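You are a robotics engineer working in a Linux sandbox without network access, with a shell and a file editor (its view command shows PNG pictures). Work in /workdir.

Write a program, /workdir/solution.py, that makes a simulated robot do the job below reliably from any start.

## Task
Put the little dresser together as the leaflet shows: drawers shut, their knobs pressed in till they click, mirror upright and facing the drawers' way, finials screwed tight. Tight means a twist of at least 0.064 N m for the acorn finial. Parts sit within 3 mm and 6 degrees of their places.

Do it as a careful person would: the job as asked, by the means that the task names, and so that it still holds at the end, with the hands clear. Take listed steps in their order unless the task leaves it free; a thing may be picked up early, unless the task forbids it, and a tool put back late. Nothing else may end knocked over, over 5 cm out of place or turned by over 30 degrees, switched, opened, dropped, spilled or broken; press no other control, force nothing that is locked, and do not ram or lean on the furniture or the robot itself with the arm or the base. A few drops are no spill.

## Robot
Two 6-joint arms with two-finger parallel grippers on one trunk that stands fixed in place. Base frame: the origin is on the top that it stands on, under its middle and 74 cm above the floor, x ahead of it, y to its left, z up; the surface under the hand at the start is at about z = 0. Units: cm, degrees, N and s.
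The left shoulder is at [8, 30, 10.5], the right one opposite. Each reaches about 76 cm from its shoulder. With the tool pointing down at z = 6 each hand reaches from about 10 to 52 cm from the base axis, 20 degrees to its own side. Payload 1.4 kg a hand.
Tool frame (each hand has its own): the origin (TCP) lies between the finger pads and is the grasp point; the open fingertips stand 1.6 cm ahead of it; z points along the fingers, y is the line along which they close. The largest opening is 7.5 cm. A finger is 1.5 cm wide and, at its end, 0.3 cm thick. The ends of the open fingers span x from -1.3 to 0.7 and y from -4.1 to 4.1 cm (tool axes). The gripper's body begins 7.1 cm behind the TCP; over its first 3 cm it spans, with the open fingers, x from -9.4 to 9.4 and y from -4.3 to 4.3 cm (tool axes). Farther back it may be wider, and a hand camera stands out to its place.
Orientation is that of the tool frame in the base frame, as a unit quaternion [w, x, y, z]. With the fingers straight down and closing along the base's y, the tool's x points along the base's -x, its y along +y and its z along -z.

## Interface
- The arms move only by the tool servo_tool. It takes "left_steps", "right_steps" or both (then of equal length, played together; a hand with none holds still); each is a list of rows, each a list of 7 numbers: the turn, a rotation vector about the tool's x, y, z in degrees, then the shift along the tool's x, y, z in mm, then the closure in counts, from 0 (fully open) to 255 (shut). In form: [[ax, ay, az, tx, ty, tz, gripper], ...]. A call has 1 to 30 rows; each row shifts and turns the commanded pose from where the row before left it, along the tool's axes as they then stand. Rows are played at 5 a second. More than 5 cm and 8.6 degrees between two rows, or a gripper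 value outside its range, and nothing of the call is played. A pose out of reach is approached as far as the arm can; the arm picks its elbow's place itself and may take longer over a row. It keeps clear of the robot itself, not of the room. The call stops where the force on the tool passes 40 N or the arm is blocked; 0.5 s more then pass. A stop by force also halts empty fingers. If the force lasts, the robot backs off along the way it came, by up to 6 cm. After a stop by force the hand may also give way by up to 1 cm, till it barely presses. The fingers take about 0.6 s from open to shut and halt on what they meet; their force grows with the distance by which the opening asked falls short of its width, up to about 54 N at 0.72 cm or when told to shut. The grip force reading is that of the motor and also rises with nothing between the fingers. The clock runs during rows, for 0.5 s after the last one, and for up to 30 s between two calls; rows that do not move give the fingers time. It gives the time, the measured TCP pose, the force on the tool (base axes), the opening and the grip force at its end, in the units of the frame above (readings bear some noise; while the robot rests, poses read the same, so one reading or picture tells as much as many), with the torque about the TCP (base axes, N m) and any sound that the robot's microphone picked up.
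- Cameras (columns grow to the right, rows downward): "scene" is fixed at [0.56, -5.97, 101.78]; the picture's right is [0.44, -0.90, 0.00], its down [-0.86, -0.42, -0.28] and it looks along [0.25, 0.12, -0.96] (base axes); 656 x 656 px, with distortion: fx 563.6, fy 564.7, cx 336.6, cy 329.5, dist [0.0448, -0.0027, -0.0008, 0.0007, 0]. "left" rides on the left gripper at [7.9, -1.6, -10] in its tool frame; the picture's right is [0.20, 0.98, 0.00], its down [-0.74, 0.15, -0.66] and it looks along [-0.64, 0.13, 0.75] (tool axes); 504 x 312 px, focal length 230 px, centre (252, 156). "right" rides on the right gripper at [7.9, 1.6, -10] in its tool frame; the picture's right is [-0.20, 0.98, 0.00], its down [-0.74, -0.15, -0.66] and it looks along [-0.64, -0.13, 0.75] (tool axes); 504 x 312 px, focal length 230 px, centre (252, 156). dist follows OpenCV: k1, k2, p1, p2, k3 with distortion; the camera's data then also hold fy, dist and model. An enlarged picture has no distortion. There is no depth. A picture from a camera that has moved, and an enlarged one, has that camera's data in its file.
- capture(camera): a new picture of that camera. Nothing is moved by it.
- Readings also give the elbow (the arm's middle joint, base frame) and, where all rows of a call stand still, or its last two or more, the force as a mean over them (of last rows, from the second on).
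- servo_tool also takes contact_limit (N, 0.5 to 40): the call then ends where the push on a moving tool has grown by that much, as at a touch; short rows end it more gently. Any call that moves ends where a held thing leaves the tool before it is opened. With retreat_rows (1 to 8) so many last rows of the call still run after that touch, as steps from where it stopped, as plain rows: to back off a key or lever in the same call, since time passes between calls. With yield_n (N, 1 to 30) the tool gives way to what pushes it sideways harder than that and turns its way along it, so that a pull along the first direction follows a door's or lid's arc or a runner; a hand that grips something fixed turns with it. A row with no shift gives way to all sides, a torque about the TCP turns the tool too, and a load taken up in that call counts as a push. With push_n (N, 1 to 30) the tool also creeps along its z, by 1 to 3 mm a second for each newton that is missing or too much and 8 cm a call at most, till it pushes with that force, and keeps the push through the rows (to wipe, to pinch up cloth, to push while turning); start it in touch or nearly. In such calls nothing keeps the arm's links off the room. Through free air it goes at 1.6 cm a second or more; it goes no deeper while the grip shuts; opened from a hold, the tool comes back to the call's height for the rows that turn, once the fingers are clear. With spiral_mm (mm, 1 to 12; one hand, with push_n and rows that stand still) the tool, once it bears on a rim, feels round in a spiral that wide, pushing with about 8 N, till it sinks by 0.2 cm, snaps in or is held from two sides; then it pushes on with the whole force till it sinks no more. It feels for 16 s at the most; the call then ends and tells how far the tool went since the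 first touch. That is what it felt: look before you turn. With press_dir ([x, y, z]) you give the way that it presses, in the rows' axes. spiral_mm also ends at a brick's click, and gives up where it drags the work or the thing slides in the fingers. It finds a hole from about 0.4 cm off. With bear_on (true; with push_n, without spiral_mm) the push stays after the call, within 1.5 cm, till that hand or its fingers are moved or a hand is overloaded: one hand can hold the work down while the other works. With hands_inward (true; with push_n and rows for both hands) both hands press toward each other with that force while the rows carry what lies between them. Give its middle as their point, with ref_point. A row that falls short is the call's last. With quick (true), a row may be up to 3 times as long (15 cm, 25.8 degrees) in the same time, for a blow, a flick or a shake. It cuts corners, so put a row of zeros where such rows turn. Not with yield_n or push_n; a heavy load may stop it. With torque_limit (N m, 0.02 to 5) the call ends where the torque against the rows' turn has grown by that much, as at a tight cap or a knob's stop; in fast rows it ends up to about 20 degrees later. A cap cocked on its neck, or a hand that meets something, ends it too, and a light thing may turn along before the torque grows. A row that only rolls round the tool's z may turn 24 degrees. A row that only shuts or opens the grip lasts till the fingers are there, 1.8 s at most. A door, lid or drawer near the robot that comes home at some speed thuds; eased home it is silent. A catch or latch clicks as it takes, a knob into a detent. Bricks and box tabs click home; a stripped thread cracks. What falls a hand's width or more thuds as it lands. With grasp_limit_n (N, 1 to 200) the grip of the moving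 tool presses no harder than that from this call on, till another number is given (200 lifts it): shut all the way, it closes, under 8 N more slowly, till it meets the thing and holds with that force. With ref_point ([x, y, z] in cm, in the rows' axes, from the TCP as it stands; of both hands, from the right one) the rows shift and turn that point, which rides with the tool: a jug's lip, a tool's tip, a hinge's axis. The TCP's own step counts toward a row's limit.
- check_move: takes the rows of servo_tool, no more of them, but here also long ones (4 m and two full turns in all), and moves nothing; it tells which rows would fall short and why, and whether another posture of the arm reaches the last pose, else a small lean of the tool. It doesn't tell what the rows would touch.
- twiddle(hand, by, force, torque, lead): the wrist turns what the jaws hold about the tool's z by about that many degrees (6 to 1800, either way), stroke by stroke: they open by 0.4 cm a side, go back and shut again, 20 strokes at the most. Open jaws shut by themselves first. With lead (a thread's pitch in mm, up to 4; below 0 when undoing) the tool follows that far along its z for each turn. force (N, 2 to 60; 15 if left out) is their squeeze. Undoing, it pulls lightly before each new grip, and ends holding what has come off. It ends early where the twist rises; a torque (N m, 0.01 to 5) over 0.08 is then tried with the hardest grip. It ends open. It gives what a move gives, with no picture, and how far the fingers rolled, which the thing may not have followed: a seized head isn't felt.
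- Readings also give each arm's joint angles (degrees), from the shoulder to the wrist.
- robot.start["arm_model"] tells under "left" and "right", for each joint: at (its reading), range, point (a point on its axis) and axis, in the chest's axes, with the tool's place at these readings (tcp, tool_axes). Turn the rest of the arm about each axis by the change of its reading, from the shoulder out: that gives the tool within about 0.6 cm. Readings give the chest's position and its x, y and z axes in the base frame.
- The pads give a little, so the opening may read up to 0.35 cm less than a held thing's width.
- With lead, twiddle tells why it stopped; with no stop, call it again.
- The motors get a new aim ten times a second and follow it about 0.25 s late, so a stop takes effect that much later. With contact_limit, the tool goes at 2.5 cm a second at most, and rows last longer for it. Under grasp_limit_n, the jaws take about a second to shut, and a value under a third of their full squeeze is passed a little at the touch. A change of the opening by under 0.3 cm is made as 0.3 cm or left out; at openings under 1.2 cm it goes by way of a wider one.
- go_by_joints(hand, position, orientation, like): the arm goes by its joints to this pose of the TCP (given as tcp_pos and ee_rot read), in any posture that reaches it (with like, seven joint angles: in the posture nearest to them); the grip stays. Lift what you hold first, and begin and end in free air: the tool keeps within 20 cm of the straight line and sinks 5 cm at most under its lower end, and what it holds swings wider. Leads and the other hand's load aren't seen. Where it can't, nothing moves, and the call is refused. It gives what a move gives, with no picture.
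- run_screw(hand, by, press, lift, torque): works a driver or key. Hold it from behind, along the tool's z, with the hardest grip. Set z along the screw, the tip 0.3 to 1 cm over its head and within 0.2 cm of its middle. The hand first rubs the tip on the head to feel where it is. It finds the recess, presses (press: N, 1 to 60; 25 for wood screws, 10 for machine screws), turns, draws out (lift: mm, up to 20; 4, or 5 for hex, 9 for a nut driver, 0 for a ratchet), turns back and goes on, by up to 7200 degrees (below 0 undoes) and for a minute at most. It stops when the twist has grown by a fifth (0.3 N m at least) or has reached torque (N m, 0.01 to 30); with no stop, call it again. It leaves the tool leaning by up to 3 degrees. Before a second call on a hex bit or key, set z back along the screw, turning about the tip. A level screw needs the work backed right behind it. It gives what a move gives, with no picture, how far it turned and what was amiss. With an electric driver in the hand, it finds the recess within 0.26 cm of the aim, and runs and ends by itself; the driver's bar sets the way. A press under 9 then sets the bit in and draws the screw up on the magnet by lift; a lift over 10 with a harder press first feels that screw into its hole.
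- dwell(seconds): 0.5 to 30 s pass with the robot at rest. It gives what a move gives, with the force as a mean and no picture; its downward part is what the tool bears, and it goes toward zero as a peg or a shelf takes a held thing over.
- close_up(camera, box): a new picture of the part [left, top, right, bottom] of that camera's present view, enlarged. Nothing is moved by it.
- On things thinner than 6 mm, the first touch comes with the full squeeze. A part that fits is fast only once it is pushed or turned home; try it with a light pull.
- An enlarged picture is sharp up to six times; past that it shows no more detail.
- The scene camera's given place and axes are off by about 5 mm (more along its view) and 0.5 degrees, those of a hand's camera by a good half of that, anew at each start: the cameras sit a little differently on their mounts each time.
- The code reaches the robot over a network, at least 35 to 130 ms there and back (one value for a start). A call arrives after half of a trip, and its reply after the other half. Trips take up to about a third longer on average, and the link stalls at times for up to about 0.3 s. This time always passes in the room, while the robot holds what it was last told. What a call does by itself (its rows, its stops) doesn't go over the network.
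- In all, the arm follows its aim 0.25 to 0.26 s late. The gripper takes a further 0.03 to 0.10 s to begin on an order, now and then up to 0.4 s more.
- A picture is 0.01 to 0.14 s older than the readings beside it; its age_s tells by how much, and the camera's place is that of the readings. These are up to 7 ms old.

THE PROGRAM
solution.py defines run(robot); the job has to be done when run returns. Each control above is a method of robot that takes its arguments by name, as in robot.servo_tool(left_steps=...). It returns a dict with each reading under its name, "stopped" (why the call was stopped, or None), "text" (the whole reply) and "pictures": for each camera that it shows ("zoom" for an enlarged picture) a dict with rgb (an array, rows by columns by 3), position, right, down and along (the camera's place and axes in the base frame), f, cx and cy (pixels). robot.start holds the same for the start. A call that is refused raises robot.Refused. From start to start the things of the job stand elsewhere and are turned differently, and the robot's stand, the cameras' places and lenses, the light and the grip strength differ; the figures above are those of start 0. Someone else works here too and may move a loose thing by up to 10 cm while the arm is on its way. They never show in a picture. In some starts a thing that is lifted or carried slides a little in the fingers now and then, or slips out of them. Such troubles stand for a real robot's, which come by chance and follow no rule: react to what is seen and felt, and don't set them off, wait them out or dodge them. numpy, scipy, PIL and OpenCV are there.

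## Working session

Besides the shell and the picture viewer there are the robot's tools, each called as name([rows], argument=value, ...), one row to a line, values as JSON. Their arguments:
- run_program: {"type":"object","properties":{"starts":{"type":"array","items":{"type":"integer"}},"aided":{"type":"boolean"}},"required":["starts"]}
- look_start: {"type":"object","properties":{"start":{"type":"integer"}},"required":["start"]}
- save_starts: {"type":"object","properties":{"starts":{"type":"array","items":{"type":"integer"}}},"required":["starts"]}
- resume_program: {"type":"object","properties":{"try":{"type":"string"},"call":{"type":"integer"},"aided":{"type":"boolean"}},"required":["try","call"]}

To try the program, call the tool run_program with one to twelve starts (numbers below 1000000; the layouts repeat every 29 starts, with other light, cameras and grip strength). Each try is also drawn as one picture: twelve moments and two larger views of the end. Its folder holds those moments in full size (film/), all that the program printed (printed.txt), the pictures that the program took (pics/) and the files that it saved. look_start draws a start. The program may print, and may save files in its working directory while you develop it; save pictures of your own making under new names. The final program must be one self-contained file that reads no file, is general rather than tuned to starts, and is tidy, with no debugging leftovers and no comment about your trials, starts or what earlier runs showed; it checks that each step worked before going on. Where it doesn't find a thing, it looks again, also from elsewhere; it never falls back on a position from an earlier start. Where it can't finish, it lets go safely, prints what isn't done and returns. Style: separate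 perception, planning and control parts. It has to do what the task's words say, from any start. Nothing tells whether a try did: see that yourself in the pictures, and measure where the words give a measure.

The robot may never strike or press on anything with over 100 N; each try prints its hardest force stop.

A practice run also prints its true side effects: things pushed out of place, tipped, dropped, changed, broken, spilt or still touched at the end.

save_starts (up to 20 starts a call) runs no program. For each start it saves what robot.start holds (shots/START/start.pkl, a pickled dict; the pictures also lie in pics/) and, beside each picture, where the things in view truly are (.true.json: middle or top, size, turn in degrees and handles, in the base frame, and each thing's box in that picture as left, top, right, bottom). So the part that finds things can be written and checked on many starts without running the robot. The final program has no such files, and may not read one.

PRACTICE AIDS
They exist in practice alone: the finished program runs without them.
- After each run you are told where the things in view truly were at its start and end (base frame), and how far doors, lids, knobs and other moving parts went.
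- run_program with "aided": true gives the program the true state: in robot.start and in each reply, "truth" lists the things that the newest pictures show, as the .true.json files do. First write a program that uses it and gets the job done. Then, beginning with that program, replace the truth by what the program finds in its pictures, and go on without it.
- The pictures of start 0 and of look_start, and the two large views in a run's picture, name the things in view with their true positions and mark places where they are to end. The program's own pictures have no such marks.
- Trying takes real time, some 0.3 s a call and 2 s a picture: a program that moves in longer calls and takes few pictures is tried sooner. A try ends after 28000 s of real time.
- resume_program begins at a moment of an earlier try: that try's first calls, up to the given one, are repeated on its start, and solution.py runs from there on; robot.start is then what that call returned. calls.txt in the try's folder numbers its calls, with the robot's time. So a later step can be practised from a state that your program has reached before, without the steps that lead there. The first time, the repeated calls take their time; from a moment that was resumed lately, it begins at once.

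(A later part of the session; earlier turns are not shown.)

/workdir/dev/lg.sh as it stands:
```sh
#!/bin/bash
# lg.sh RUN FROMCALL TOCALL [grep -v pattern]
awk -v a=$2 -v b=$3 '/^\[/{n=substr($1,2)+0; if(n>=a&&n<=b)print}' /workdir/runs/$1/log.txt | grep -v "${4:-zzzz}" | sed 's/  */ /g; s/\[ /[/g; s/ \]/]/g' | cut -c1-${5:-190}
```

run_program(starts=[409,415,416,417,427,428,434,431,430,411,422,412])

```text
start 409: the program ran to its end; ended at 1885 s after 992 calls; force stops 0; side effects: none; picture: runs/058_start409/film.png
truly, at the start (base frame, cm): little teal chest middle [34.1, 4.4, 4.9], turned 170.0 degrees; little drawer middle [28.0, 21.2, 2.8], turned -89.0 degrees; little drawer middle [41.5, 21.5, 2.8], turned -89.0 degrees; scalloped rail middle [33.4, -22.7, 2.4], turned -89.0 degrees; mirror post middle [26.3, -17.3, 8.4], turned -89.0 degrees; arched mirror middle [41.4, -22.5, 7.8], turned -89.0 degrees; brass drawer knob middle [27.2, 32.2, 2.4], turned -89.0 degrees; brass drawer knob middle [35.2, 32.3, 2.4], turned -89.0 degrees; acorn finial middle [20.6, -37.9, 1.2], turned -124.0 degrees; yellow t-shirt middle [63.9, 15.6, 3.5], its own corners (two of the hem, then the upper outer ends) [[66.3, 9.6, 0.1], [61.6, 14.7, 0.1], [65.0, 26.2, 0.1], [67.8, 18.0, 0.1]], the middle of its top edge [66.0, 17.2, 7.7], 17% lying open; dresser project board middle [35.4, 0.9, 1.4], turned -89.0 degrees; dresser leaflet middle [64.1, -16.9, 13.3], turned -91.0 degrees
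truly, at the end (base frame, cm): little teal chest middle [35.0, 1.2, 4.9], turned -90.0 degrees; little drawer middle [33.6, -4.1, 4.6], turned -90.0 degrees; little drawer middle [33.7, 6.5, 4.6], turned -90.0 degrees; scalloped rail middle [37.1, 1.1, 8.9], turned -91.0 degrees; mirror post middle [37.2, 9.5, 15.0], turned -90.0 degrees; mirror post middle [37.0, -7.1, 15.0], turned 89.0 degrees; arched mirror middle [37.1, 1.3, 18.6], turned -90.0 degrees; brass drawer knob middle [27.7, 6.6, 4.6], turned -90.0 degrees; brass drawer knob middle [27.7, -4.1, 4.6], turned -90.0 degrees; acorn finial middle [37.2, 10.0, 23.4], turned -117.0 degrees; acorn finial middle [37.0, -7.6, 23.4], turned -140.0 degrees; dresser project board middle [35.4, 0.9, 1.4], turned -89.0 degrees; dresser leaflet middle [64.1, -16.9, 13.3], turned -91.0 degrees; yellow t-shirt middle [63.9, 15.6, 3.5], its own corners (two of the hem, then the upper outer ends) [[66.3, 9.6, 0.1], [61.6, 14.7, 0.1], [65.0, 26.2, 0.1], [67.8, 18.0, 0.1]], the middle of its top edge [66.0, 17.2, 7.7], 17% lying open
[992 1885s] end pics 346 cpu 153 wall 3779

start 415: the program ran to its end; ended at 1883 s after 998 calls; force stops 0; side effects: none; picture: runs/058_start415/film.png
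truly, at the start (base frame, cm): little teal chest middle [32.8, 7.7, 4.9], turned 179.0 degrees; little drawer middle [26.7, 25.9, 2.8], turned -93.0 degrees; little drawer middle [40.2, 25.1, 2.8], turned -93.0 degrees; scalloped rail middle [28.7, -18.3, 2.4], turned -93.0 degrees; mirror post middle [22.0, -12.4, 8.4], turned -93.0 degrees; arched mirror middle [36.6, -18.8, 7.8], turned -93.0 degrees; brass drawer knob middle [26.7, 36.9, 2.4], turned -93.0 degrees; brass drawer knob middle [34.7, 36.5, 2.4], turned -93.0 degrees; acorn finial middle [21.8, -23.7, 1.8], turned 170.0 degrees; yellow t-shirt middle [63.9, 20.6, 3.5], its own corners (two of the hem, then the upper outer ends) [[66.3, 14.6, 0.1], [61.6, 19.7, 0.1], [65.0, 31.2, 0.1], [67.8, 23.0, 0.1]], the middle of its top edge [66.0, 22.2, 7.7], 17% lying open; dresser leaflet middle [62.5, -12.5, 13.3], turned -93.0 degrees; dresser project board middle [32.5, 5.0, 1.4], turned -93.0 degrees; armchair leaflet middle [49.5, -21.6, -21.2], turned 0.0 degrees; doll armchair middle [19.0, -21.5, -21.8], turned -90.0 degrees
truly, at the end (base frame, cm): little teal chest middle [35.0, 5.1, 4.9], turned -99.0 degrees; little drawer middle [32.8, 0.1, 4.6], turned -99.0 degrees; little drawer middle [34.5, 10.6, 4.6], turned -99.0 degrees; scalloped rail middle [37.0, 4.7, 8.9], turned -99.0 degrees; mirror post middle [38.3, 12.9, 15.0], turned -99.0 degrees; mirror post middle [35.8, -3.4, 15.0], turned 80.0 degrees; arched mirror middle [37.1, 4.7, 18.6], turned -99.0 degrees; brass drawer knob middle [28.6, 11.5, 4.6], turned -99.0 degrees; brass drawer knob middle [26.9, 1.1, 4.6], turned -99.0 degrees; acorn finial middle [38.4, 13.4, 23.4], turned -160.0 degrees; acorn finial middle [35.7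, -3.9, 23.4], turned -148.0 degrees; dresser project board middle [32.5, 5.0, 1.4], turned -93.0 degrees; dresser leaflet middle [62.5, -12.5, 13.3], turned -93.0 degrees; yellow t-shirt middle [63.9, 20.6, 3.5], its own corners (two of the hem, then the upper outer ends) [[66.3, 14.6, 0.1], [61.6, 19.7, 0.1], [65.0, 31.2, 0.1], [67.8, 23.0, 0.1]], the middle of its top edge [66.0, 22.2, 7.7], 17% lying open; doll armchair middle [19.0, -21.5, -21.8], turned -90.0 degrees
[998 1883s] end pics 348 cpu 152 wall 3850

start 416: the program ran to its end; ended at 1929 s after 1004 calls; force stops 0; side effects: none; picture: runs/058_start416/film.png
truly, at the start (base frame, cm): little teal chest middle [31.5, -0.4, 4.9], turned 152.0 degrees; little drawer middle [25.0, 21.7, 2.8], turned -91.0 degrees; little drawer middle [38.5, 21.5, 2.8], turned -91.0 degrees; scalloped rail middle [28.9, -22.4, 2.4], turned -91.0 degrees; mirror post middle [22.0, -16.8, 8.4], turned -91.0 degrees; arched mirror middle [36.9, -22.5, 7.8], turned -91.0 degrees; brass drawer knob middle [24.5, 32.7, 2.4], turned -91.0 degrees; brass drawer knob middle [32.5, 32.6, 2.4], turned -91.0 degrees; acorn finial middle [20.3, -30.8, 2.3], turned 89.0 degrees; acorn finial middle [24.4, -39.0, 1.2], turned -95.0 degrees; dresser leaflet middle [59.5, -18.8, 13.3], turned -93.0 degrees; yellow t-shirt middle [63.9, 15.6, 3.5], its own corners (two of the hem, then the upper outer ends) [[66.3, 9.6, 0.1], [61.6, 14.7, 0.1], [65.0, 26.2, 0.1], [67.8, 18.0, 0.1]], the middle of its top edge [66.0, 17.2, 7.7], 17% lying open; dresser project board middle [31.8, 1.1, 1.4], turned -91.0 degrees; armchair leaflet middle [49.5, -26.6, -21.2], turned 0.0 degrees; doll armchair middle [19.0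, -26.5, -21.8], turned -90.0 degrees
truly, at the end (base frame, cm): little teal chest middle [34.9, 1.2, 4.9], turned -93.0 degrees; little drawer middle [33.3, -4.0, 4.6], turned -93.0 degrees; little drawer middle [33.7, 6.6, 4.6], turned -93.0 degrees; scalloped rail middle [36.9, 1.0, 8.9], turned -93.0 degrees; mirror post middle [37.3, 9.5, 15.0], turned -93.0 degrees; mirror post middle [36.6, -7.3, 15.0], turned 87.0 degrees; arched mirror middle [37.0, 0.9, 18.6], turned -93.0 degrees; brass drawer knob middle [27.8, 6.9, 4.6], turned -93.0 degrees; brass drawer knob middle [27.3, -3.7, 4.6], turned -93.0 degrees; acorn finial middle [37.4, 10.0, 23.4], turned 73.0 degrees; acorn finial middle [36.5, -7.8, 23.4], turned -143.0 degrees; dresser project board middle [31.8, 1.1, 1.4], turned -91.0 degrees; dresser leaflet middle [59.5, -18.8, 13.3], turned -93.0 degrees; yellow t-shirt middle [63.9, 15.6, 3.5], its own corners (two of the hem, then the upper outer ends) [[66.3, 9.6, 0.1], [61.6, 14.7, 0.1], [65.0, 26.2, 0.1], [67.8, 18.0, 0.1]], the middle of its top edge [66.0, 17.2, 7.7], 17% lying open; doll armchair middle [19.0, -26.5, -21.8], turned -90.0 degrees
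[1004 1929s] end pics 352 cpu 155 wall 3921

start 417: the program ran to its end; ended at 2001 s after 1051 calls; force stops 0; side effects: none; picture: runs/058_start417/film.png
truly, at the start (base frame, cm): little teal chest middle [31.7, 1.9, 4.9], turned -85.0 degrees; little drawer middle [24.8, 21.9, 2.8], turned -85.0 degrees; little drawer middle [38.2, 23.0, 2.8], turned -85.0 degrees; scalloped rail middle [33.0, -21.6, 2.4], turned -85.0 degrees; mirror post middle [25.6, -16.7, 8.4], turned -85.0 degrees; mirror post middle [26.7, -21.7, 8.3], turned 95.0 degrees; arched mirror middle [41.0, -20.9, 7.8], turned -85.0 degrees; brass drawer knob middle [23.2, 32.9, 2.4], turned -85.0 degrees; brass drawer knob middle [31.2, 33.5, 2.4], turned -85.0 degrees; acorn finial middle [21.8, -22.6, 1.8], turned 131.0 degrees; acorn finial middle [35.1, -37.5, 1.2], turned -5.0 degrees; yellow t-shirt middle [63.9, 15.6, 3.5], its own corners (two of the hem, then the upper outer ends) [[66.3, 9.6, 0.1], [61.6, 14.7, 0.1], [65.0, 26.2, 0.1], [67.8, 18.0, 0.1]], the middle of its top edge [66.0, 17.2, 7.7], 17% lying open; dresser project board middle [33.5, 2.1, 1.4], turned -85.0 degrees; dresser leaflet middle [63.0, -19.0, 13.3], turned -90.0 degrees
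truly, at the end (base frame, cm): little teal chest middle [34.5, 2.0, 4.9], turned -87.0 degrees; little drawer middle [33.3, -3.3, 4.6], turned -87.0 degrees; little drawer middle [32.8, 7.2, 4.6], turned -87.0 degrees; scalloped rail middle [36.5, 2.0, 8.9], turned -87.0 degrees; mirror post middle [36.1, 10.4, 15.0], turned -87.0 degrees; mirror post middle [36.9, -6.2, 15.0], turned 93.0 degrees; arched mirror middle [36.5, 2.2, 18.6], turned -87.0 degrees; brass drawer knob middle [26.8, 6.9, 4.6], turned -87.0 degrees; brass drawer knob middle [27.4, -3.6, 4.6], turned -87.0 degrees; acorn finial middle [36.1, 10.9, 23.4], turned 125.0 degrees; acorn finial middle [37.0, -6.7, 23.4], turned -158.0 degrees; dresser project board middle [33.5, 2.1, 1.4], turned -85.0 degrees; dresser leaflet middle [63.0, -19.0, 13.3], turned -90.0 degrees; yellow t-shirt middle [63.9, 15.6, 3.5], its own corners (two of the hem, then the upper outer ends) [[66.3, 9.6, 0.1], [61.6, 14.7, 0.1], [65.0, 26.2, 0.1], [67.8, 18.0, 0.1]], the middle of its top edge [66.0, 17.2, 7.7], 17% lying open
[1051 2001s] end pics 374 cpu 176 wall 3999

start 427: the program ran to its end; ended at 1995 s after 1051 calls; force stops 0; side effects: none; picture: runs/058_start427/film.png
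truly, at the start (base frame, cm): little teal chest middle [31.5, 10.0, 4.9], turned 174.0 degrees; little drawer middle [22.4, 26.1, 2.8], turned -90.0 degrees; little drawer middle [35.9, 26.1, 2.8], turned -90.0 degrees; scalloped rail middle [27.0, -17.9, 2.4], turned -90.0 degrees; mirror post middle [20.0, -12.4, 8.4], turned -90.0 degrees; mirror post middle [20.0, -18.4, 8.4], turned 90.0 degrees; arched mirror middle [35.0, -17.9, 7.8], turned -90.0 degrees; brass drawer knob middle [21.7, 37.1, 2.4], turned -90.0 degrees; brass drawer knob middle [29.7, 37.1, 2.4], turned -90.0 degrees; acorn finial middle [15.5, -21.6, 1.8], turned 89.0 degrees; yellow t-shirt middle [58.9, 20.6, 3.5], its own corners (two of the hem, then the upper outer ends) [[61.3, 14.6, 0.1], [56.6, 19.7, 0.1], [60.0, 31.2, 0.1], [62.8, 23.0, 0.1]], the middle of its top edge [61.0, 22.2, 7.7], 17% lying open; dresser leaflet middle [57.5, -13.4, 13.3], turned -95.0 degrees; dresser project board middle [29.5, 5.6, 1.4], turned -90.0 degrees
truly, at the end (base frame, cm): little teal chest middle [34.6, 5.0, 4.9], turned -93.0 degrees; little drawer middle [32.9, -0.2, 4.6], turned -93.0 degrees; little drawer middle [33.5, 10.4, 4.6], turned -93.0 degrees; scalloped rail middle [36.7, 4.8, 8.9], turned -93.0 degrees; mirror post middle [37.1, 13.2, 15.0], turned -93.0 degrees; mirror post middle [36.2, -3.5, 15.0], turned 87.0 degrees; arched mirror middle [36.7, 5.0, 18.6], turned -93.0 degrees; brass drawer knob middle [27.6, 10.7, 4.6], turned -93.0 degrees; brass drawer knob middle [27.0, 0.1, 4.6], turned -93.0 degrees; acorn finial middle [37.2, 13.7, 23.4], turned 159.0 degrees; acorn finial middle [36.2, -4.0, 23.4], turned -144.0 degrees; dresser project board middle [29.5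, 5.6, 1.4], turned -90.0 degrees; dresser leaflet middle [57.5, -13.4, 13.3], turned -95.0 degrees; yellow t-shirt middle [58.9, 20.6, 3.5], its own corners (two of the hem, then the upper outer ends) [[61.3, 14.6, 0.1], [56.6, 19.7, 0.1], [60.0, 31.2, 0.1], [62.8, 23.0, 0.1]], the middle of its top edge [61.0, 22.2, 7.7], 17% lying open
[1051 1995s] end pics 373 cpu 181 wall 3907

start 428: the program ran to its end; ended at 1978 s after 1066 calls; force stops 0; side effects: none; picture: runs/058_start428/film.png
truly, at the start (base frame, cm): little teal chest middle [33.8, -2.2, 4.9], turned -90.0 degrees; little drawer middle [28.7, 18.3, 2.8], turned -90.0 degrees; little drawer middle [42.2, 18.2, 2.8], turned -90.0 degrees; scalloped rail middle [33.1, -25.7, 2.4], turned -90.0 degrees; mirror post middle [26.1, -20.2, 8.4], turned -90.0 degrees; mirror post middle [26.1, -26.2, 8.4], turned 90.0 degrees; arched mirror middle [41.1, -25.8, 7.8], turned -90.0 degrees; brass drawer knob middle [28.1, 29.3, 2.4], turned -90.0 degrees; brass drawer knob middle [36.1, 29.3, 2.4], turned -90.0 degrees; acorn finial middle [15.6, -32.1, 1.2], turned 158.0 degrees; acorn finial middle [36.0, -41.1, 1.2], turned 157.0 degrees; dresser project board middle [35.7, -2.2, 1.4], turned -90.0 degrees; yellow t-shirt middle [63.9, 15.6, 3.5], its own corners (two of the hem, then the upper outer ends) [[66.3, 9.6, 0.1], [61.6, 14.7, 0.1], [65.0, 26.2, 0.1], [67.8, 18.0, 0.1]], the middle of its top edge [66.0, 17.2, 7.7], 17% lying open; dresser leaflet middle [64.4, -15.9, 13.3], turned -90.0 degrees; doll armchair middle [19.0, -26.5, -21.8], turned -90.0 degrees; armchair leaflet middle [49.5, -26.6, -21.2], turned 0.0 degrees
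truly, at the end (base frame, cm): little teal chest middle [34.5, -2.4, 4.9], turned -90.0 degrees; little drawer middle [33.1, -7.6, 4.6], turned -90.0 degrees; little drawer middle [33.1, 3.0, 4.6], turned -90.0 degrees; scalloped rail middle [36.5, -2.4, 8.9], turned -90.0 degrees; mirror post middle [36.6, 5.9, 15.0], turned -90.0 degrees; mirror post middle [36.6, -10.7, 15.0], turned 90.0 degrees; arched mirror middle [36.6, -2.4, 18.6], turned -90.0 degrees; brass drawer knob middle [27.1, 3.0, 4.6], turned -90.0 degrees; brass drawer knob middle [27.1, -7.6, 4.6], turned -90.0 degrees; acorn finial middle [36.6, 6.4, 23.4], turned 140.0 degrees; acorn finial middle [36.6, -11.1, 23.4], turned 132.0 degrees; dresser project board middle [35.7, -2.4, 1.4], turned -90.0 degrees; dresser leaflet middle [64.4, -15.9, 13.3], turned -90.0 degrees; yellow t-shirt middle [63.9, 15.6, 3.5], its own corners (two of the hem, then the upper outer ends) [[66.3, 9.6, 0.1], [61.6, 14.7, 0.1], [65.0, 26.2, 0.1], [67.8, 18.0, 0.1]], the middle of its top edge [66.0, 17.2, 7.7], 17% lying open; doll armchair middle [19.0, -26.5, -21.8], turned -90.0 degrees
[1066 1978s] end pics 378 cpu 166 wall 4036

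start 434: the program ran to its end; ended at 1944 s after 1036 calls; force stops 0; side effects: none; picture: runs/058_start434/film.png
truly, at the start (base frame, cm): little teal chest middle [29.7, 5.1, 4.9], turned -78.0 degrees; little drawer middle [24.0, 24.6, 2.8], turned -91.0 degrees; little drawer middle [37.5, 24.4, 2.8], turned -91.0 degrees; scalloped rail middle [27.9, -19.5, 2.4], turned -91.0 degrees; mirror post middle [21.0, -13.9, 8.4], turned -91.0 degrees; mirror post middle [20.9, -19.8, 8.4], turned 89.0 degrees; arched mirror middle [35.9, -19.6, 7.8], turned -91.0 degrees; brass drawer knob middle [23.6, 35.7, 2.4], turned -91.0 degrees; brass drawer knob middle [31.6, 35.5, 2.4], turned -91.0 degrees; acorn finial middle [10.2, -18.1, 1.2], turned 115.0 degrees; acorn finial middle [25.0, -15.0, 1.8], turned -53.0 degrees; yellow t-shirt middle [58.9, 20.6, 3.5], its own corners (two of the hem, then the upper outer ends) [[61.3, 14.6, 0.1], [56.6, 19.7, 0.1], [60.0, 31.2, 0.1], [62.8, 23.0, 0.1]], the middle of its top edge [61.0, 22.2, 7.7], 17% lying open; dresser leaflet middle [58.7, -12.7, 13.3], turned -89.0 degrees; dresser project board middle [30.8, 4.0, 1.4], turned -91.0 degrees
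truly, at the end (base frame, cm): little teal chest middle [34.5, 4.2, 4.9], turned -92.0 degrees; little drawer middle [32.9, -1.1, 4.6], turned -92.0 degrees; little drawer middle [33.3, 9.6, 4.6], turned -92.0 degrees; scalloped rail middle [36.5, 4.1, 8.9], turned -92.0 degrees; mirror post middle [36.9, 12.4, 15.0], turned -92.0 degrees; mirror post middle [36.2, -4.2, 15.0], turned 88.0 degrees; arched mirror middle [36.6, 4.2, 18.6], turned -92.0 degrees; brass drawer knob middle [27.3, 9.9, 4.6], turned -92.0 degrees; brass drawer knob middle [26.9, -0.8, 4.6], turned -92.0 degrees; acorn finial middle [36.2, -4.7, 23.4], turned -163.0 degrees; acorn finial middle [36.9, 12.9, 23.4], turned 46.0 degrees; dresser project board middle [30.9, 4.0, 1.4], turned -91.0 degrees; dresser leaflet middle [58.7, -12.7, 13.3], turned -89.0 degrees; yellow t-shirt middle [58.9, 20.6, 3.5], its own corners (two of the hem, then the upper outer ends) [[61.3, 14.6, 0.1], [56.6, 19.7, 0.1], [60.0, 31.2, 0.1], [62.8, 23.0, 0.1]], the middle of its top edge [61.0, 22.2, 7.7], 17% lying open
[580] finial 1: the finial has been moved
[1036 1944s] end pics 361 cpu 152 wall 3852

start 431: the program ran to its end; ended at 1913 s after 1013 calls; force stops 0; side effects: none; picture: runs/058_start431/film.png
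truly, at the start (base frame, cm): little teal chest middle [38.7, 3.8, 4.9], turned -16.0 degrees; little drawer middle [28.6, 20.9, 2.8], turned -90.0 degrees; little drawer middle [42.1, 21.1, 2.8], turned -89.0 degrees; scalloped rail middle [33.5, -23.1, 2.4], turned -90.0 degrees; mirror post middle [26.4, -17.6, 8.4], turned -90.0 degrees; mirror post middle [26.5, -22.7, 8.3], turned 90.0 degrees; arched mirror middle [41.5, -23.0, 7.8], turned -90.0 degrees; brass drawer knob middle [27.9, 32.0, 2.4], turned -90.0 degrees; brass drawer knob middle [35.9, 32.0, 2.4], turned -88.0 degrees; acorn finial middle [29.3, -36.8, 1.2], turned -42.0 degrees; yellow t-shirt middle [63.9, 15.6, 3.5], its own corners (two of the hem, then the upper outer ends) [[66.3, 9.6, 0.1], [61.6, 14.7, 0.1], [65.0, 26.2, 0.1], [67.8, 18.0, 0.1]], the middle of its top edge [66.0, 17.2, 7.7], 17% lying open; dresser project board middle [35.8, 0.5, 1.4], turned -90.0 degrees
truly, at the end (base frame, cm): little teal chest middle [34.7, 0.4, 4.9], turned -93.0 degrees; little drawer middle [33.0, -4.8, 4.6], turned -93.0 degrees; little drawer middle [33.5, 5.7, 4.6], turned -93.0 degrees; scalloped rail middle [36.7, 0.3, 8.9], turned -93.0 degrees; mirror post middle [37.1, 8.7, 15.0], turned -93.0 degrees; mirror post middle [36.4, -8.1, 15.0], turned 87.0 degrees; arched mirror middle [36.8, 0.5, 18.6], turned -92.0 degrees; brass drawer knob middle [27.6, 6.0, 4.6], turned -93.0 degrees; brass drawer knob middle [27.1, -4.5, 4.6], turned -93.0 degrees; acorn finial middle [37.1, 9.2, 23.4], turned -50.0 degrees; acorn finial middle [36.3, -8.7, 23.4], turned -82.0 degrees; dresser project board middle [35.8, 0.5, 1.4], turned -90.0 degrees; dresser leaflet middle [63.5, -16.4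, 13.3], turned -90.0 degrees; yellow t-shirt middle [63.9, 15.6, 3.5], its own corners (two of the hem, then the upper outer ends) [[66.3, 9.6, 0.1], [61.6, 14.7, 0.1], [65.0, 26.2, 0.1], [67.8, 18.0, 0.1]], the middle of its top edge [66.0, 17.2, 7.7], 17% lying open
[556] finial 1: a move was cut short: the arm would meet the robot's body
[1012 1913s] end pics 364 cpu 179 wall 3886

start 430: the program ran to its end; ended at 2436 s after 1312 calls; force stops 0; side effects: none; picture: runs/058_start430/film.png
truly, at the start (base frame, cm): little teal chest middle [29.5, -1.8, 4.9], turned 0.0 degrees; little drawer middle [27.0, 21.1, 2.8], turned -94.0 degrees; little drawer middle [40.4, 20.3, 2.8], turned -94.0 degrees; scalloped rail middle [28.0, -23.2, 2.4], turned -94.0 degrees; mirror post middle [20.8, -17.1, 8.3], turned -94.0 degrees; arched mirror middle [34.5, -23.9, 7.7], turned -94.0 degrees; brass drawer knob middle [27.7, 41.8, 1.0], turned 77.0 degrees; brass drawer knob middle [35.1, 26.5, 1.6], turned 89.0 degrees; acorn finial middle [-4.2, -31.3, 1.2], turned 13.0 degrees; acorn finial middle [26.4, -38.0, 1.2], turned 103.0 degrees; dresser leaflet middle [63.2, -16.4, 13.3], turned -90.0 degrees; yellow t-shirt middle [63.9, 15.6, 3.5], its own corners (two of the hem, then the upper outer ends) [[66.3, 9.6, 0.1], [61.6, 14.7, 0.1], [65.0, 26.2, 0.1], [67.8, 18.0, 0.1]], the middle of its top edge [66.0, 17.2, 7.7], 17% lying open; dresser project board middle [32.4, 0.2, 1.4], turned -94.0 degrees; armchair leaflet middle [49.5, -26.6, -21.2], turned 0.0 degrees; doll armchair middle [19.0, -26.5, -21.8], turned -90.0 degrees
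truly, at the end (base frame, cm): little teal chest middle [34.5, 0.4, 4.9], turned -94.0 degrees; little drawer middle [32.7, -4.8, 4.6], turned -94.0 degrees; little drawer middle [33.5, 5.8, 4.6], turned -94.0 degrees; scalloped rail middle [36.5, 0.3, 8.9], turned -94.0 degrees; mirror post middle [37.1, 8.5, 15.0], turned -94.0 degrees; mirror post middle [35.9, -8.0, 15.0], turned 86.0 degrees; arched mirror middle [36.4, 0.3, 18.6], turned -94.0 degrees; brass drawer knob middle [27.5, 6.2, 4.6], turned 86.0 degrees; brass drawer knob middle [26.7, -4.3, 4.6], turned 86.0 degrees; acorn finial middle [35.9, -8.4, 23.4], turned -9.0 degrees; acorn finial middle [37.1, 8.9, 23.4], turned 167.0 degrees; dresser project board middle [31.4, 0.3, 1.4], turned -95.0 degrees; dresser leaflet middle [63.2, -16.4, 13.3], turned -90.0 degrees; yellow t-shirt middle [63.9, 15.6, 3.5], its own corners (two of the hem, then the upper outer ends) [[66.3, 9.6, 0.1], [61.6, 14.7, 0.1], [65.0, 26.2, 0.1], [67.8, 18.0, 0.1]], the middle of its top edge [66.0, 17.2, 7.7], 17% lying open
[61] chest: the knob has been moved
[288] knob 1: the knob did not click
[309] knob 1: the knob is not where it was
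[473] rail: the rail cannot be brought into reach
[491] rail: the rail is not where it was
[1239] mirror upright: the mirror is not where it was
[1252] mirror upright: the mirror is not where it was
[1264] mirror upright: the mirror is not where it was
[1276] mirror upright: the mirror is not where it was
[1288] mirror upright: the mirror is not where it was
[1300] mirror upright: the mirror is not where it was
[1312] mirror upright: the mirror is not where it was
[1312 2428s] FAILED mirror upright Trouble('mirror upright failed')
[1312 2428s] end pics 559 cpu 322 wall 4799

start 411: the program ran to its end; ended at 619 s after 413 calls; force stops 1, the hardest at 41 N; side effects: mini knob1 is still touched; picture: runs/058_start411/film.png
truly, at the start (base frame, cm): little teal chest middle [31.2, 1.8, 4.9], turned -84.0 degrees; little drawer middle [28.0, 20.3, 2.8], turned -92.0 degrees; little drawer middle [41.5, 19.9, 2.8], turned -92.0 degrees; scalloped rail middle [31.3, -23.7, 2.4], turned -92.0 degrees; mirror post middle [24.4, -18.1, 8.4], turned -92.0 degrees; mirror post middle [23.4, -23.6, 8.3], turned 88.0 degrees; arched mirror middle [39.3, -24.0, 7.8], turned -92.0 degrees; brass drawer knob middle [27.8, 31.4, 2.4], turned -92.0 degrees; brass drawer knob middle [35.7, 31.2, 2.4], turned -92.0 degrees; acorn finial middle [17.8, -29.3, 1.3], turned -119.0 degrees; acorn finial middle [30.7, -37.2, 1.3], turned -106.0 degrees; yellow t-shirt middle [63.9, 15.6, 3.5], its own corners (two of the hem, then the upper outer ends) [[66.3, 9.6, 0.1], [61.6, 14.7, 0.1], [65.0, 26.2, 0.1], [67.8, 18.0, 0.1]], the middle of its top edge [66.0, 17.2, 7.7], 17% lying open; dresser project board middle [34.5, -0.4, 1.4], turned -92.0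 degrees; dresser leaflet middle [63.0, -14.7, 13.3], turned -89.0 degrees; armchair leaflet middle [49.5, -26.6, -21.2], turned 0.0 degrees
truly, at the end (base frame, cm): little teal chest middle [36.3, 0.3, 4.9], turned -102.0 degrees; little drawer middle [33.9, -4.7, 4.6], turned -102.0 degrees; little drawer middle [36.1, 5.7, 4.6], turned -102.0 degrees; scalloped rail middle [31.4, -23.7, 2.4], turned -92.0 degrees; mirror post middle [24.6, -18.0, 8.4], turned -92.0 degrees; mirror post middle [23.5, -23.2, 8.3], turned 88.0 degrees; arched mirror middle [39.4, -24.0, 7.8], turned -92.0 degrees; brass drawer knob middle [27.9, 31.4, 2.4], turned -92.0 degrees; brass drawer knob middle [26.9, -4.3, 6.0], turned -101.0 degrees; acorn finial middle [17.8, -29.1, 1.3], turned -127.0 degrees; acorn finial middle [30.7, -37.2, 1.3], turned -107.0 degrees; dresser project board middle [34.6, -0.3, 1.4], turned -92.0 degrees; dresser leaflet middle [63.0, -14.7, 13.3], turned -89.0 degrees; yellow t-shirt middle [63.9, 15.6, 3.5], its own corners (two of the hem, then the upper outer ends) [[66.3, 9.6, 0.1], [61.6, 14.7, 0.1], [65.0, 26.2, 0.1], [67.8, 18.0, 0.1]], the middle of its top edge [66.0, 17.2, 7.7], 17% lying open
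[227] knob 1: the knob did not click
[252] knob 1: the knob is not where it was
[378] knob 1: a move was stopped: stopped in row 5 (left hand): the force on the tool passed its limit at 41 N (the 
[389] knob 1: there is no place for the knob
[397] knob 1: there is no place for the knob
[405] knob 1: there is no place for the knob
[413] knob 1: there is no place for the knob
[413 618s] FAILED knob 1 Trouble('knob 1 failed')
[413 618s] end pics 199 cpu 133 wall 1497

start 422: the program ran to its end; ended at 1906 s after 1073 calls; force stops 0; side effects: none; picture: runs/058_start422/film.png
truly, at the start (base frame, cm): little teal chest middle [28.2, 5.5, 4.9], turned -90.0 degrees; little drawer middle [22.9, 26.0, 2.8], turned -90.0 degrees; little drawer middle [36.4, 26.0, 2.8], turned -90.0 degrees; scalloped rail middle [27.5, -18.0, 2.4], turned -90.0 degrees; mirror post middle [20.5, -12.5, 8.4], turned -90.0 degrees; mirror post middle [20.5, -18.5, 8.4], turned 90.0 degrees; arched mirror middle [35.5, -18.0, 7.8], turned -90.0 degrees; brass drawer knob middle [22.3, 37.0, 2.4], turned -90.0 degrees; brass drawer knob middle [30.3, 37.0, 2.4], turned -90.0 degrees; acorn finial middle [25.5, -33.7, 1.2], turned -134.0 degrees; yellow t-shirt middle [58.9, 20.6, 3.5], its own corners (two of the hem, then the upper outer ends) [[61.3, 14.6, 0.1], [56.6, 19.7, 0.1], [60.0, 31.2, 0.1], [62.8, 23.0, 0.1]], the middle of its top edge [61.0, 22.2, 7.7], 17% lying open; dresser leaflet middle [57.9, -13.0, 13.3], turned -93.0 degrees; dresser project board middle [30.0, 5.5, 1.4], turned -90.0 degrees; armchair leaflet middle [44.5, -21.6, -21.2], turned 0.0 degrees
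truly, at the end (base frame, cm): little teal chest middle [33.9, 5.6, 4.9], turned -93.0 degrees; little drawer middle [32.2, 0.5, 4.6], turned -93.0 degrees; little drawer middle [32.8, 11.1, 4.6], turned -93.0 degrees; scalloped rail middle [35.9, 5.5, 8.9], turned -93.0 degrees; mirror post middle [36.4, 13.8, 15.0], turned -93.0 degrees; mirror post middle [35.5, -2.8, 15.0], turned 87.0 degrees; arched mirror middle [36.0, 5.3, 18.6], turned -93.0 degrees; brass drawer knob middle [26.9, 11.4, 4.6], turned -93.0 degrees; brass drawer knob middle [26.2, 0.8, 4.6], turned -93.0 degrees; acorn finial middle [36.5, 14.3, 23.4], turned -71.0 degrees; acorn finial middle [35.4, -3.3, 23.4], turned -90.0 degrees; dresser project board middle [30.0, 5.6, 1.4], turned -90.0 degrees; yellow t-shirt middle [58.9, 20.6, 3.5], its own corners (two of the hem, then the upper outer ends) [[61.3, 14.6, 0.1], [56.6, 19.7, 0.1], [60.0, 31.2, 0.1], [62.8, 23.0, 0.1]], the middle of its top edge [61.0, 22.2, 7.7], 17% lying open; dresser leaflet middle [57.9, -13.0, 13.3], turned -93.0 degrees
[619] finial 1: a move was cut short: the arm would meet the robot's body
[681] finial 1: a pose is out of reach
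[1073 1906s] end pics 401 cpu 187 wall 3872

start 412: the program ran to its end; ended at 2005 s after 1056 calls; force stops 0; side effects: none; picture: runs/058_start412/film.png
truly, at the start (base frame, cm): little teal chest middle [31.1, 4.0, 4.9], turned 142.0 degrees; little drawer middle [22.9, 26.0, 2.8], turned -90.0 degrees; little drawer middle [36.4, 26.0, 2.8], turned -90.0 degrees; scalloped rail middle [27.5, -18.0, 2.4], turned -90.0 degrees; mirror post middle [20.5, -12.5, 8.4], turned -90.0 degrees; mirror post middle [20.5, -18.5, 8.4], turned 90.0 degrees; arched mirror middle [35.5, -18.0, 7.8], turned -90.0 degrees; brass drawer knob middle [22.3, 37.0, 2.4], turned -90.0 degrees; brass drawer knob middle [30.3, 37.0, 2.4], turned -90.0 degrees; acorn finial middle [27.0, -32.9, 1.2], turned -87.0 degrees; yellow t-shirt middle [58.9, 20.6, 3.5], its own corners (two of the hem, then the upper outer ends) [[61.3, 14.6, 0.1], [56.6, 19.7, 0.1], [60.0, 31.2, 0.1], [62.8, 23.0, 0.1]], the middle of its top edge [61.0, 22.2, 7.7], 17% lying open; dresser leaflet middle [59.5, -14.4, 13.3], turned -90.0 degrees; dresser project board middle [30.0, 5.5, 1.4], turned -90.0 degrees; spindle middle [19.8, -26.3, -16.7], turned 90.0 degrees; armchair leaflet middle [44.5, -21.6, -21.2], turned 0.0 degrees; doll armchair middle [14.0, -21.5, -21.8], turned -90.0 degrees
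truly, at the end (base frame, cm): little teal chest middle [35.1, 5.9, 4.9], turned -97.0 degrees; little drawer middle [33.1, 0.7, 4.6], turned -97.0 degrees; little drawer middle [34.4, 11.3, 4.6], turned -97.0 degrees; scalloped rail middle [37.1, 5.6, 8.9], turned -97.0 degrees; mirror post middle [38.2, 13.9, 15.0], turned -97.0 degrees; mirror post middle [36.2, -2.6, 15.0], turned 83.0 degrees; arched mirror middle [37.2, 5.5, 18.6], turned -97.0 degrees; brass drawer knob middle [28.5, 12.1, 4.6], turned -97.0 degrees; brass drawer knob middle [27.2, 1.5, 4.6], turned -97.0 degrees; acorn finial middle [38.2, 14.4, 23.4], turned 40.0 degrees; acorn finial middle [36.1, -3.1, 23.4], turned -96.0 degrees; dresser project board middle [30.0, 5.6, 1.4], turned -90.0 degrees; yellow t-shirt middle [58.9, 20.6, 3.5], its own corners (two of the hem, then the upper outer ends) [[61.3, 14.6, 0.1], [56.6, 19.7, 0.1], [60.0, 31.2, 0.1], [62.8, 23.0, 0.1]], the middle of its top edge [61.0, 22.2, 7.7], 17% lying open; dresser leaflet middle [59.5, -14.4, 13.3], turned -90.0 degrees; spindle middle [19.8, -26.3, -16.7], turned 90.0 degrees
[594] finial 1: a move was cut short: the arm would meet the robot's body
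[1055 2005s] end pics 381 cpu 230 wall 3948
```

```bash
cd /workdir; ls runs | tail -13; diff -r src dev/src_056 && echo same; ls runs/058_start411 | wc -l; dev/lg.sh 058_start411 150 260 'glide\|gap\|near limit' 175 | head -90
```

```text
055_start230
058_start409
058_start411
058_start412
058_start415
058_start416
058_start417
058_start422
058_start427
058_start428
058_start430
058_start431
058_start434
same
291
[150 277s] measure 4 drawer ev 0.75/731 mv 0.27/0.4 chest ev 0.82/552 mv 0.05/0.1 hands 0.05/0.3 0.02/0.0 cpu 0.9
[150 277s] check drawer in 6.72 tip 6.72 aside [-0.01 -0. 0.11] turn [-0.2 0. 0.2]
[155 290s] press left [3. -0.1 0.] () moved [0.27 -0.16 0.05] turned [-0.6 -0.6 -0.1]
[160 291s] measure 4 drawer ev 0.83/382 mv 0.17/0.3 chest ev 0.83/509 mv 0.02/0.1 hands 0.16/0.2 0.03/0.0 cpu 0.9
[160 291s] check drawer in 9.61 tip 9.61 aside [0.01 -0. 0.12] turn [-0.3 0. 0.2]
[163 298s] == knob 1
[163 298s] take knob left z [0.64 -0.01 -0.77] x [-0.77 0.02 -0.64] depth 1.42 score 7.31
[167 314s] travel left to [34.03 31.02 7.49] q [4. -23. 52. -68. -3. -4.] left [0.83 0.7 0.18 -0.03 -0.81 -0.43] cpu 1.6
[171 314s] measure 4 hands 0.14/0.2 0.12/0.2 cpu 0.3
[171 314s] review che 0.76/582 kno 0.63/204 kno 0.73/114 rai 0.75/281 pos 0.55/215 pos 0.69/427 mir 0.74/640 fin 0.87/56 fin 0.79/51 [] cpu 1.4
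[173 314s] measure 2 knob ev 0.73/273 mv 0.12/0.9 hands 0.11/0.1 0.00/0.0 cpu 0.2
[175 318s] measure 1 knob ev 0.77/177 mv 0.00/0.1 hands 0.09/0.1 0.00/0.0 cpu 0.1
[184 333s] travel right to [27.37 -30.07 19.11] q [0. -28. 22. -24. 0. 0.] left [0.06 0.16 -0.49 -0.06 0.19 0.12] cpu 0.1
[185 340s] travel left to [22.8 -5.02 5.84] q [-74. 18. 11. -43. 38. 68.] left [-0.06 0.12 -0.02 -0.45 0.94 0.16] cpu 0.2
[187 345s] travel right to [38.68 -8.52 11.72] q [29. 16. -1. -35. 9. -4.] left [0.08 -0.15 0.53 0.06 0. -0.09] cpu 0.1
[188 345s] measure 1 chest ev 0.76/210 mv 0.05/0.1 hands 0.00/0.0 0.27/0.4 cpu 0.2
[190 350s] press right [-0. -0. -6.] () moved [-0.01 -0.07 -0.01] turned [-0.1 -0.2 0.]
[191 352s] press right [-0. -0. -22.] () moved [-0.08 -0.19 -0.22] turned [-0.5 -0.3 0.1]
[194 352s] measure 3 knob ev 0.83/336 mv 0.35/1.1 drawer ev 0.70/226 mv 0.22/0.4 chest ev 0.71/354 mv 0.01/0.1 hands 0.22/0.3 0.25/0.5 cpu 1.0
[194 352s] check knob in -2.01 tip -2.01 aside [0.02 -0. -0.51] turn [0.2 1.7 0.1]
[198 357s] measure 1 knob ev 0.87/232 mv 0.10/0.5 drawer ev 0.81/148 mv 0.07/0.1 chest ev 0.74/89 mv 0.06/0.1 hands 0.07/0.1 0.00/0.0 cpu 0.3
[198 357s] check knob in -0.26 tip -0.26 aside [-0.1 -0. -0.08] turn [-0. -0.7 0.3]
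[200 363s] press left [2. -0.1 -0.] (0.1, 14) moved [0.06 0.09 -0.08] turned [0.2 -0.2 -0.3]
[201 366s] press left [2. -0.1 -0.] (0.1, 12) moved [0.01 -0.01 -0.01] turned [0.4 0. -0.6]
[202 366s] measure 1 knob ev 0.89/223 mv 0.11/0.3 drawer ev 0.81/152 mv 0.05/0.2 chest ev 0.69/98 mv 0.02/0.1 hands 0.10/0.2 0.00/0.0 cpu 0.3
[202 366s] check knob in 0.34 tip 0.34 aside [-0.02 -0. -0.01] turn [0.8 -0.1 0.7]
[204 370s] measure 1 knob ev 0.88/222 mv 0.06/0.1 drawer ev 0.78/137 mv 0.04/0.0 chest ev 0.68/90 mv 0.04/0.0 hands 0.06/0.1 0.00/0.0 cpu 0.3
[204 370s] check knob in 0.37 tip 0.37 aside [-0.03 -0. -0.02] turn [0.8 0.2 0.8]
[206 374s] measure 1 knob ev 0.89/220 mv 0.04/0.1 drawer ev 0.81/146 mv 0.01/0.1 chest ev 0.68/95 mv 0.01/0.0 hands 0.04/0.1 0.00/0.0 cpu 0.3
[206 374s] check knob in 0.39 tip 0.39 aside [-0.05 -0. -0.02] turn [0.9 0.4 0.9]
[210 378s] measure 3 knob ev 0.87/284 mv 0.25/0.5 drawer ev 0.72/255 mv 0.36/0.8 chest ev 0.68/463 mv 0.26/0.9 hands 0.25/0.5 0.12/0.2 cpu 0.6
[210 378s] check knob in 0.09 tip 0.09 aside [0.07 -0. 0.11] turn [0.1 0.3 0.9]
[214 382s] measure 3 knob ev 0.87/290 mv 0.14/0.2 drawer ev 0.70/248 mv 0.40/2.4 chest ev 0.62/467 mv 0.39/2.3 hands 0.12/0.2 0.15/0.2 cpu 0.4
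[214 382s] check knob in 0.21 tip 0.21 aside [0.08 -0. 0.05] turn [-1.3 0.1 1.9]
[219 388s] measure 3 knob ev 0.87/286 mv 0.12/0.4 drawer ev 0.74/259 mv 0.30/0.8 chest ev 0.67/460 mv 0.28/1.1 hands 0.12/0.2 0.03/0.1 cpu 0.6
[219 388s] check knob in 0.10 tip 0.10 aside [0.08 -0. -0.02] turn [-0.2 0.2 1.4]
[223 392s] measure 3 knob ev 0.87/287 mv 0.04/0.4 drawer ev 0.75/241 mv 0.77/4.0 chest ev 0.46/451 mv 0.40/1.8 hands 0.03/0.2 0.04/0.0 cpu 0.6
[223 392s] check knob in 0.32 tip 0.32 aside [0.12 -0. -0.12] turn [-3.6 -0.3 2.8]
[227 399s] TROUBLE knob 1: the knob did not click < put_knob click_in
[237 404s] measure 4 hands 0.08/0.1 0.18/0.3 cpu 0.3
[237 404s] review che 0.69/647 kno 0.44/10 rai 0.79/244 pos 0.58/283 pos 0.71/380 mir 0.68/1220 fin 0.90/49 fin 0.77/54 [] cpu 1.2
[237 404s] take knob left z [0.85 -0.14 -0.51] x [-0.5 0.08 -0.86] depth 1.42 score 7.79
[239 410s] travel left to [25.45 -3.41 9.36] q [-76. 6. 29. -68. 52. 50.] left [0.13 0.63 -0.19 -0.17 0.68 -1.28] cpu 0.1
[243 410s] measure 4 hands 0.32/0.5 0.03/0.1 cpu 0.2
[243 410s] review che 0.69/630 kno 0.48/37 rai 0.66/245 pos 0.31/379 pos 0.71/403 mir 0.59/1240 fin 0.88/54 fin 0.75/50 MISSING ['post'] cpu 1.0
[244 414s] travel right to [26.36 -13.14 15.89] q [23. 9. 1. -5. 30. 11.] left [0. -1.16 0.32 -0.05 0.27 -0.17] cpu 0.0
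[245 414s] measure 1 post ev 0.66/225 mv 0.08/0.4 hands 0.00/0.0 0.07/0.2 cpu 0.1
[247 416s] travel left to [25.69 -3.35 9.57] q [-76. 6. 29. -68. 52. 50.] left [0.15 0.49 -0.03 0.11 -0.32 -0.36] cpu 0.0
[249 416s] measure 2 knob ev 0.00/0 mv 0.00/0.0 ABSENT hands 0.15/0.3 0.00/0.0 cpu 0.5
[250 421s] travel right to [32.58 0.49 15.29] q [30. 29. -13. -20. 41. -47.] left [0.2 0.7 -0.28 0.4 0.17 -0.03] cpu 0.0
[251 421s] measure 1 knob ev 0.00/0 mv 0.00/0.0 ABSENT hands 0.00/0.0 0.17/0.4 cpu 0.3
[251 421s] find knob True [28.03 -4.25 1.61] cpu 0.2
[252 421s] orient knob 0.77 [28.04 -4.18 1.62] [1. -0.02 -0.03] was [0.98 -0.2 0.03]
[252 421s] measure 2 knob ev 0.76/225 mv 0.01/2.2 hands 0.00/0.0 0.02/0.0 cpu 0.4
[252 421s] TROUBLE knob 1: the knob is not where it was < put_knob take approach
[260 424s] measure 4 hands 0.03/0.0 0.02/0.1 cpu 0.2
[260 424s] review che 0.75/626 kno 0.75/165 kno 0.00/0 rai 0.75/273 pos 0.57/219 pos 0.71/363 mir 0.71/979 fin 0.91/53 fin 0.77/47 [] cpu 1.2
```

```bash
cd /workdir; ls; ls runs | tail -20; du -sh runs; wc -l src/*.py; nproc
```

```text
dev
pics
runs
shots
solution.py
src
start0
055_start208
055_start209
055_start217
055_start223
055_start226
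055_start228
055_start229
055_start230
058_start409
058_start411
058_start412
058_start415
058_start416
058_start417
058_start422
058_start427
058_start428
058_start430
058_start431
058_start434
4.9G	runs
    17 src/00_head.py
   180 src/10_geom.py
   103 src/20_shapes.py
   140 src/25_kit.py
   420 src/30_vision.py
   397 src/35_bench.py
   355 src/40_plan.py
   352 src/45_planner.py
   374 src/50_control.py
   530 src/55_skills.py
   432 src/60_job.py
  3300 total
2
```

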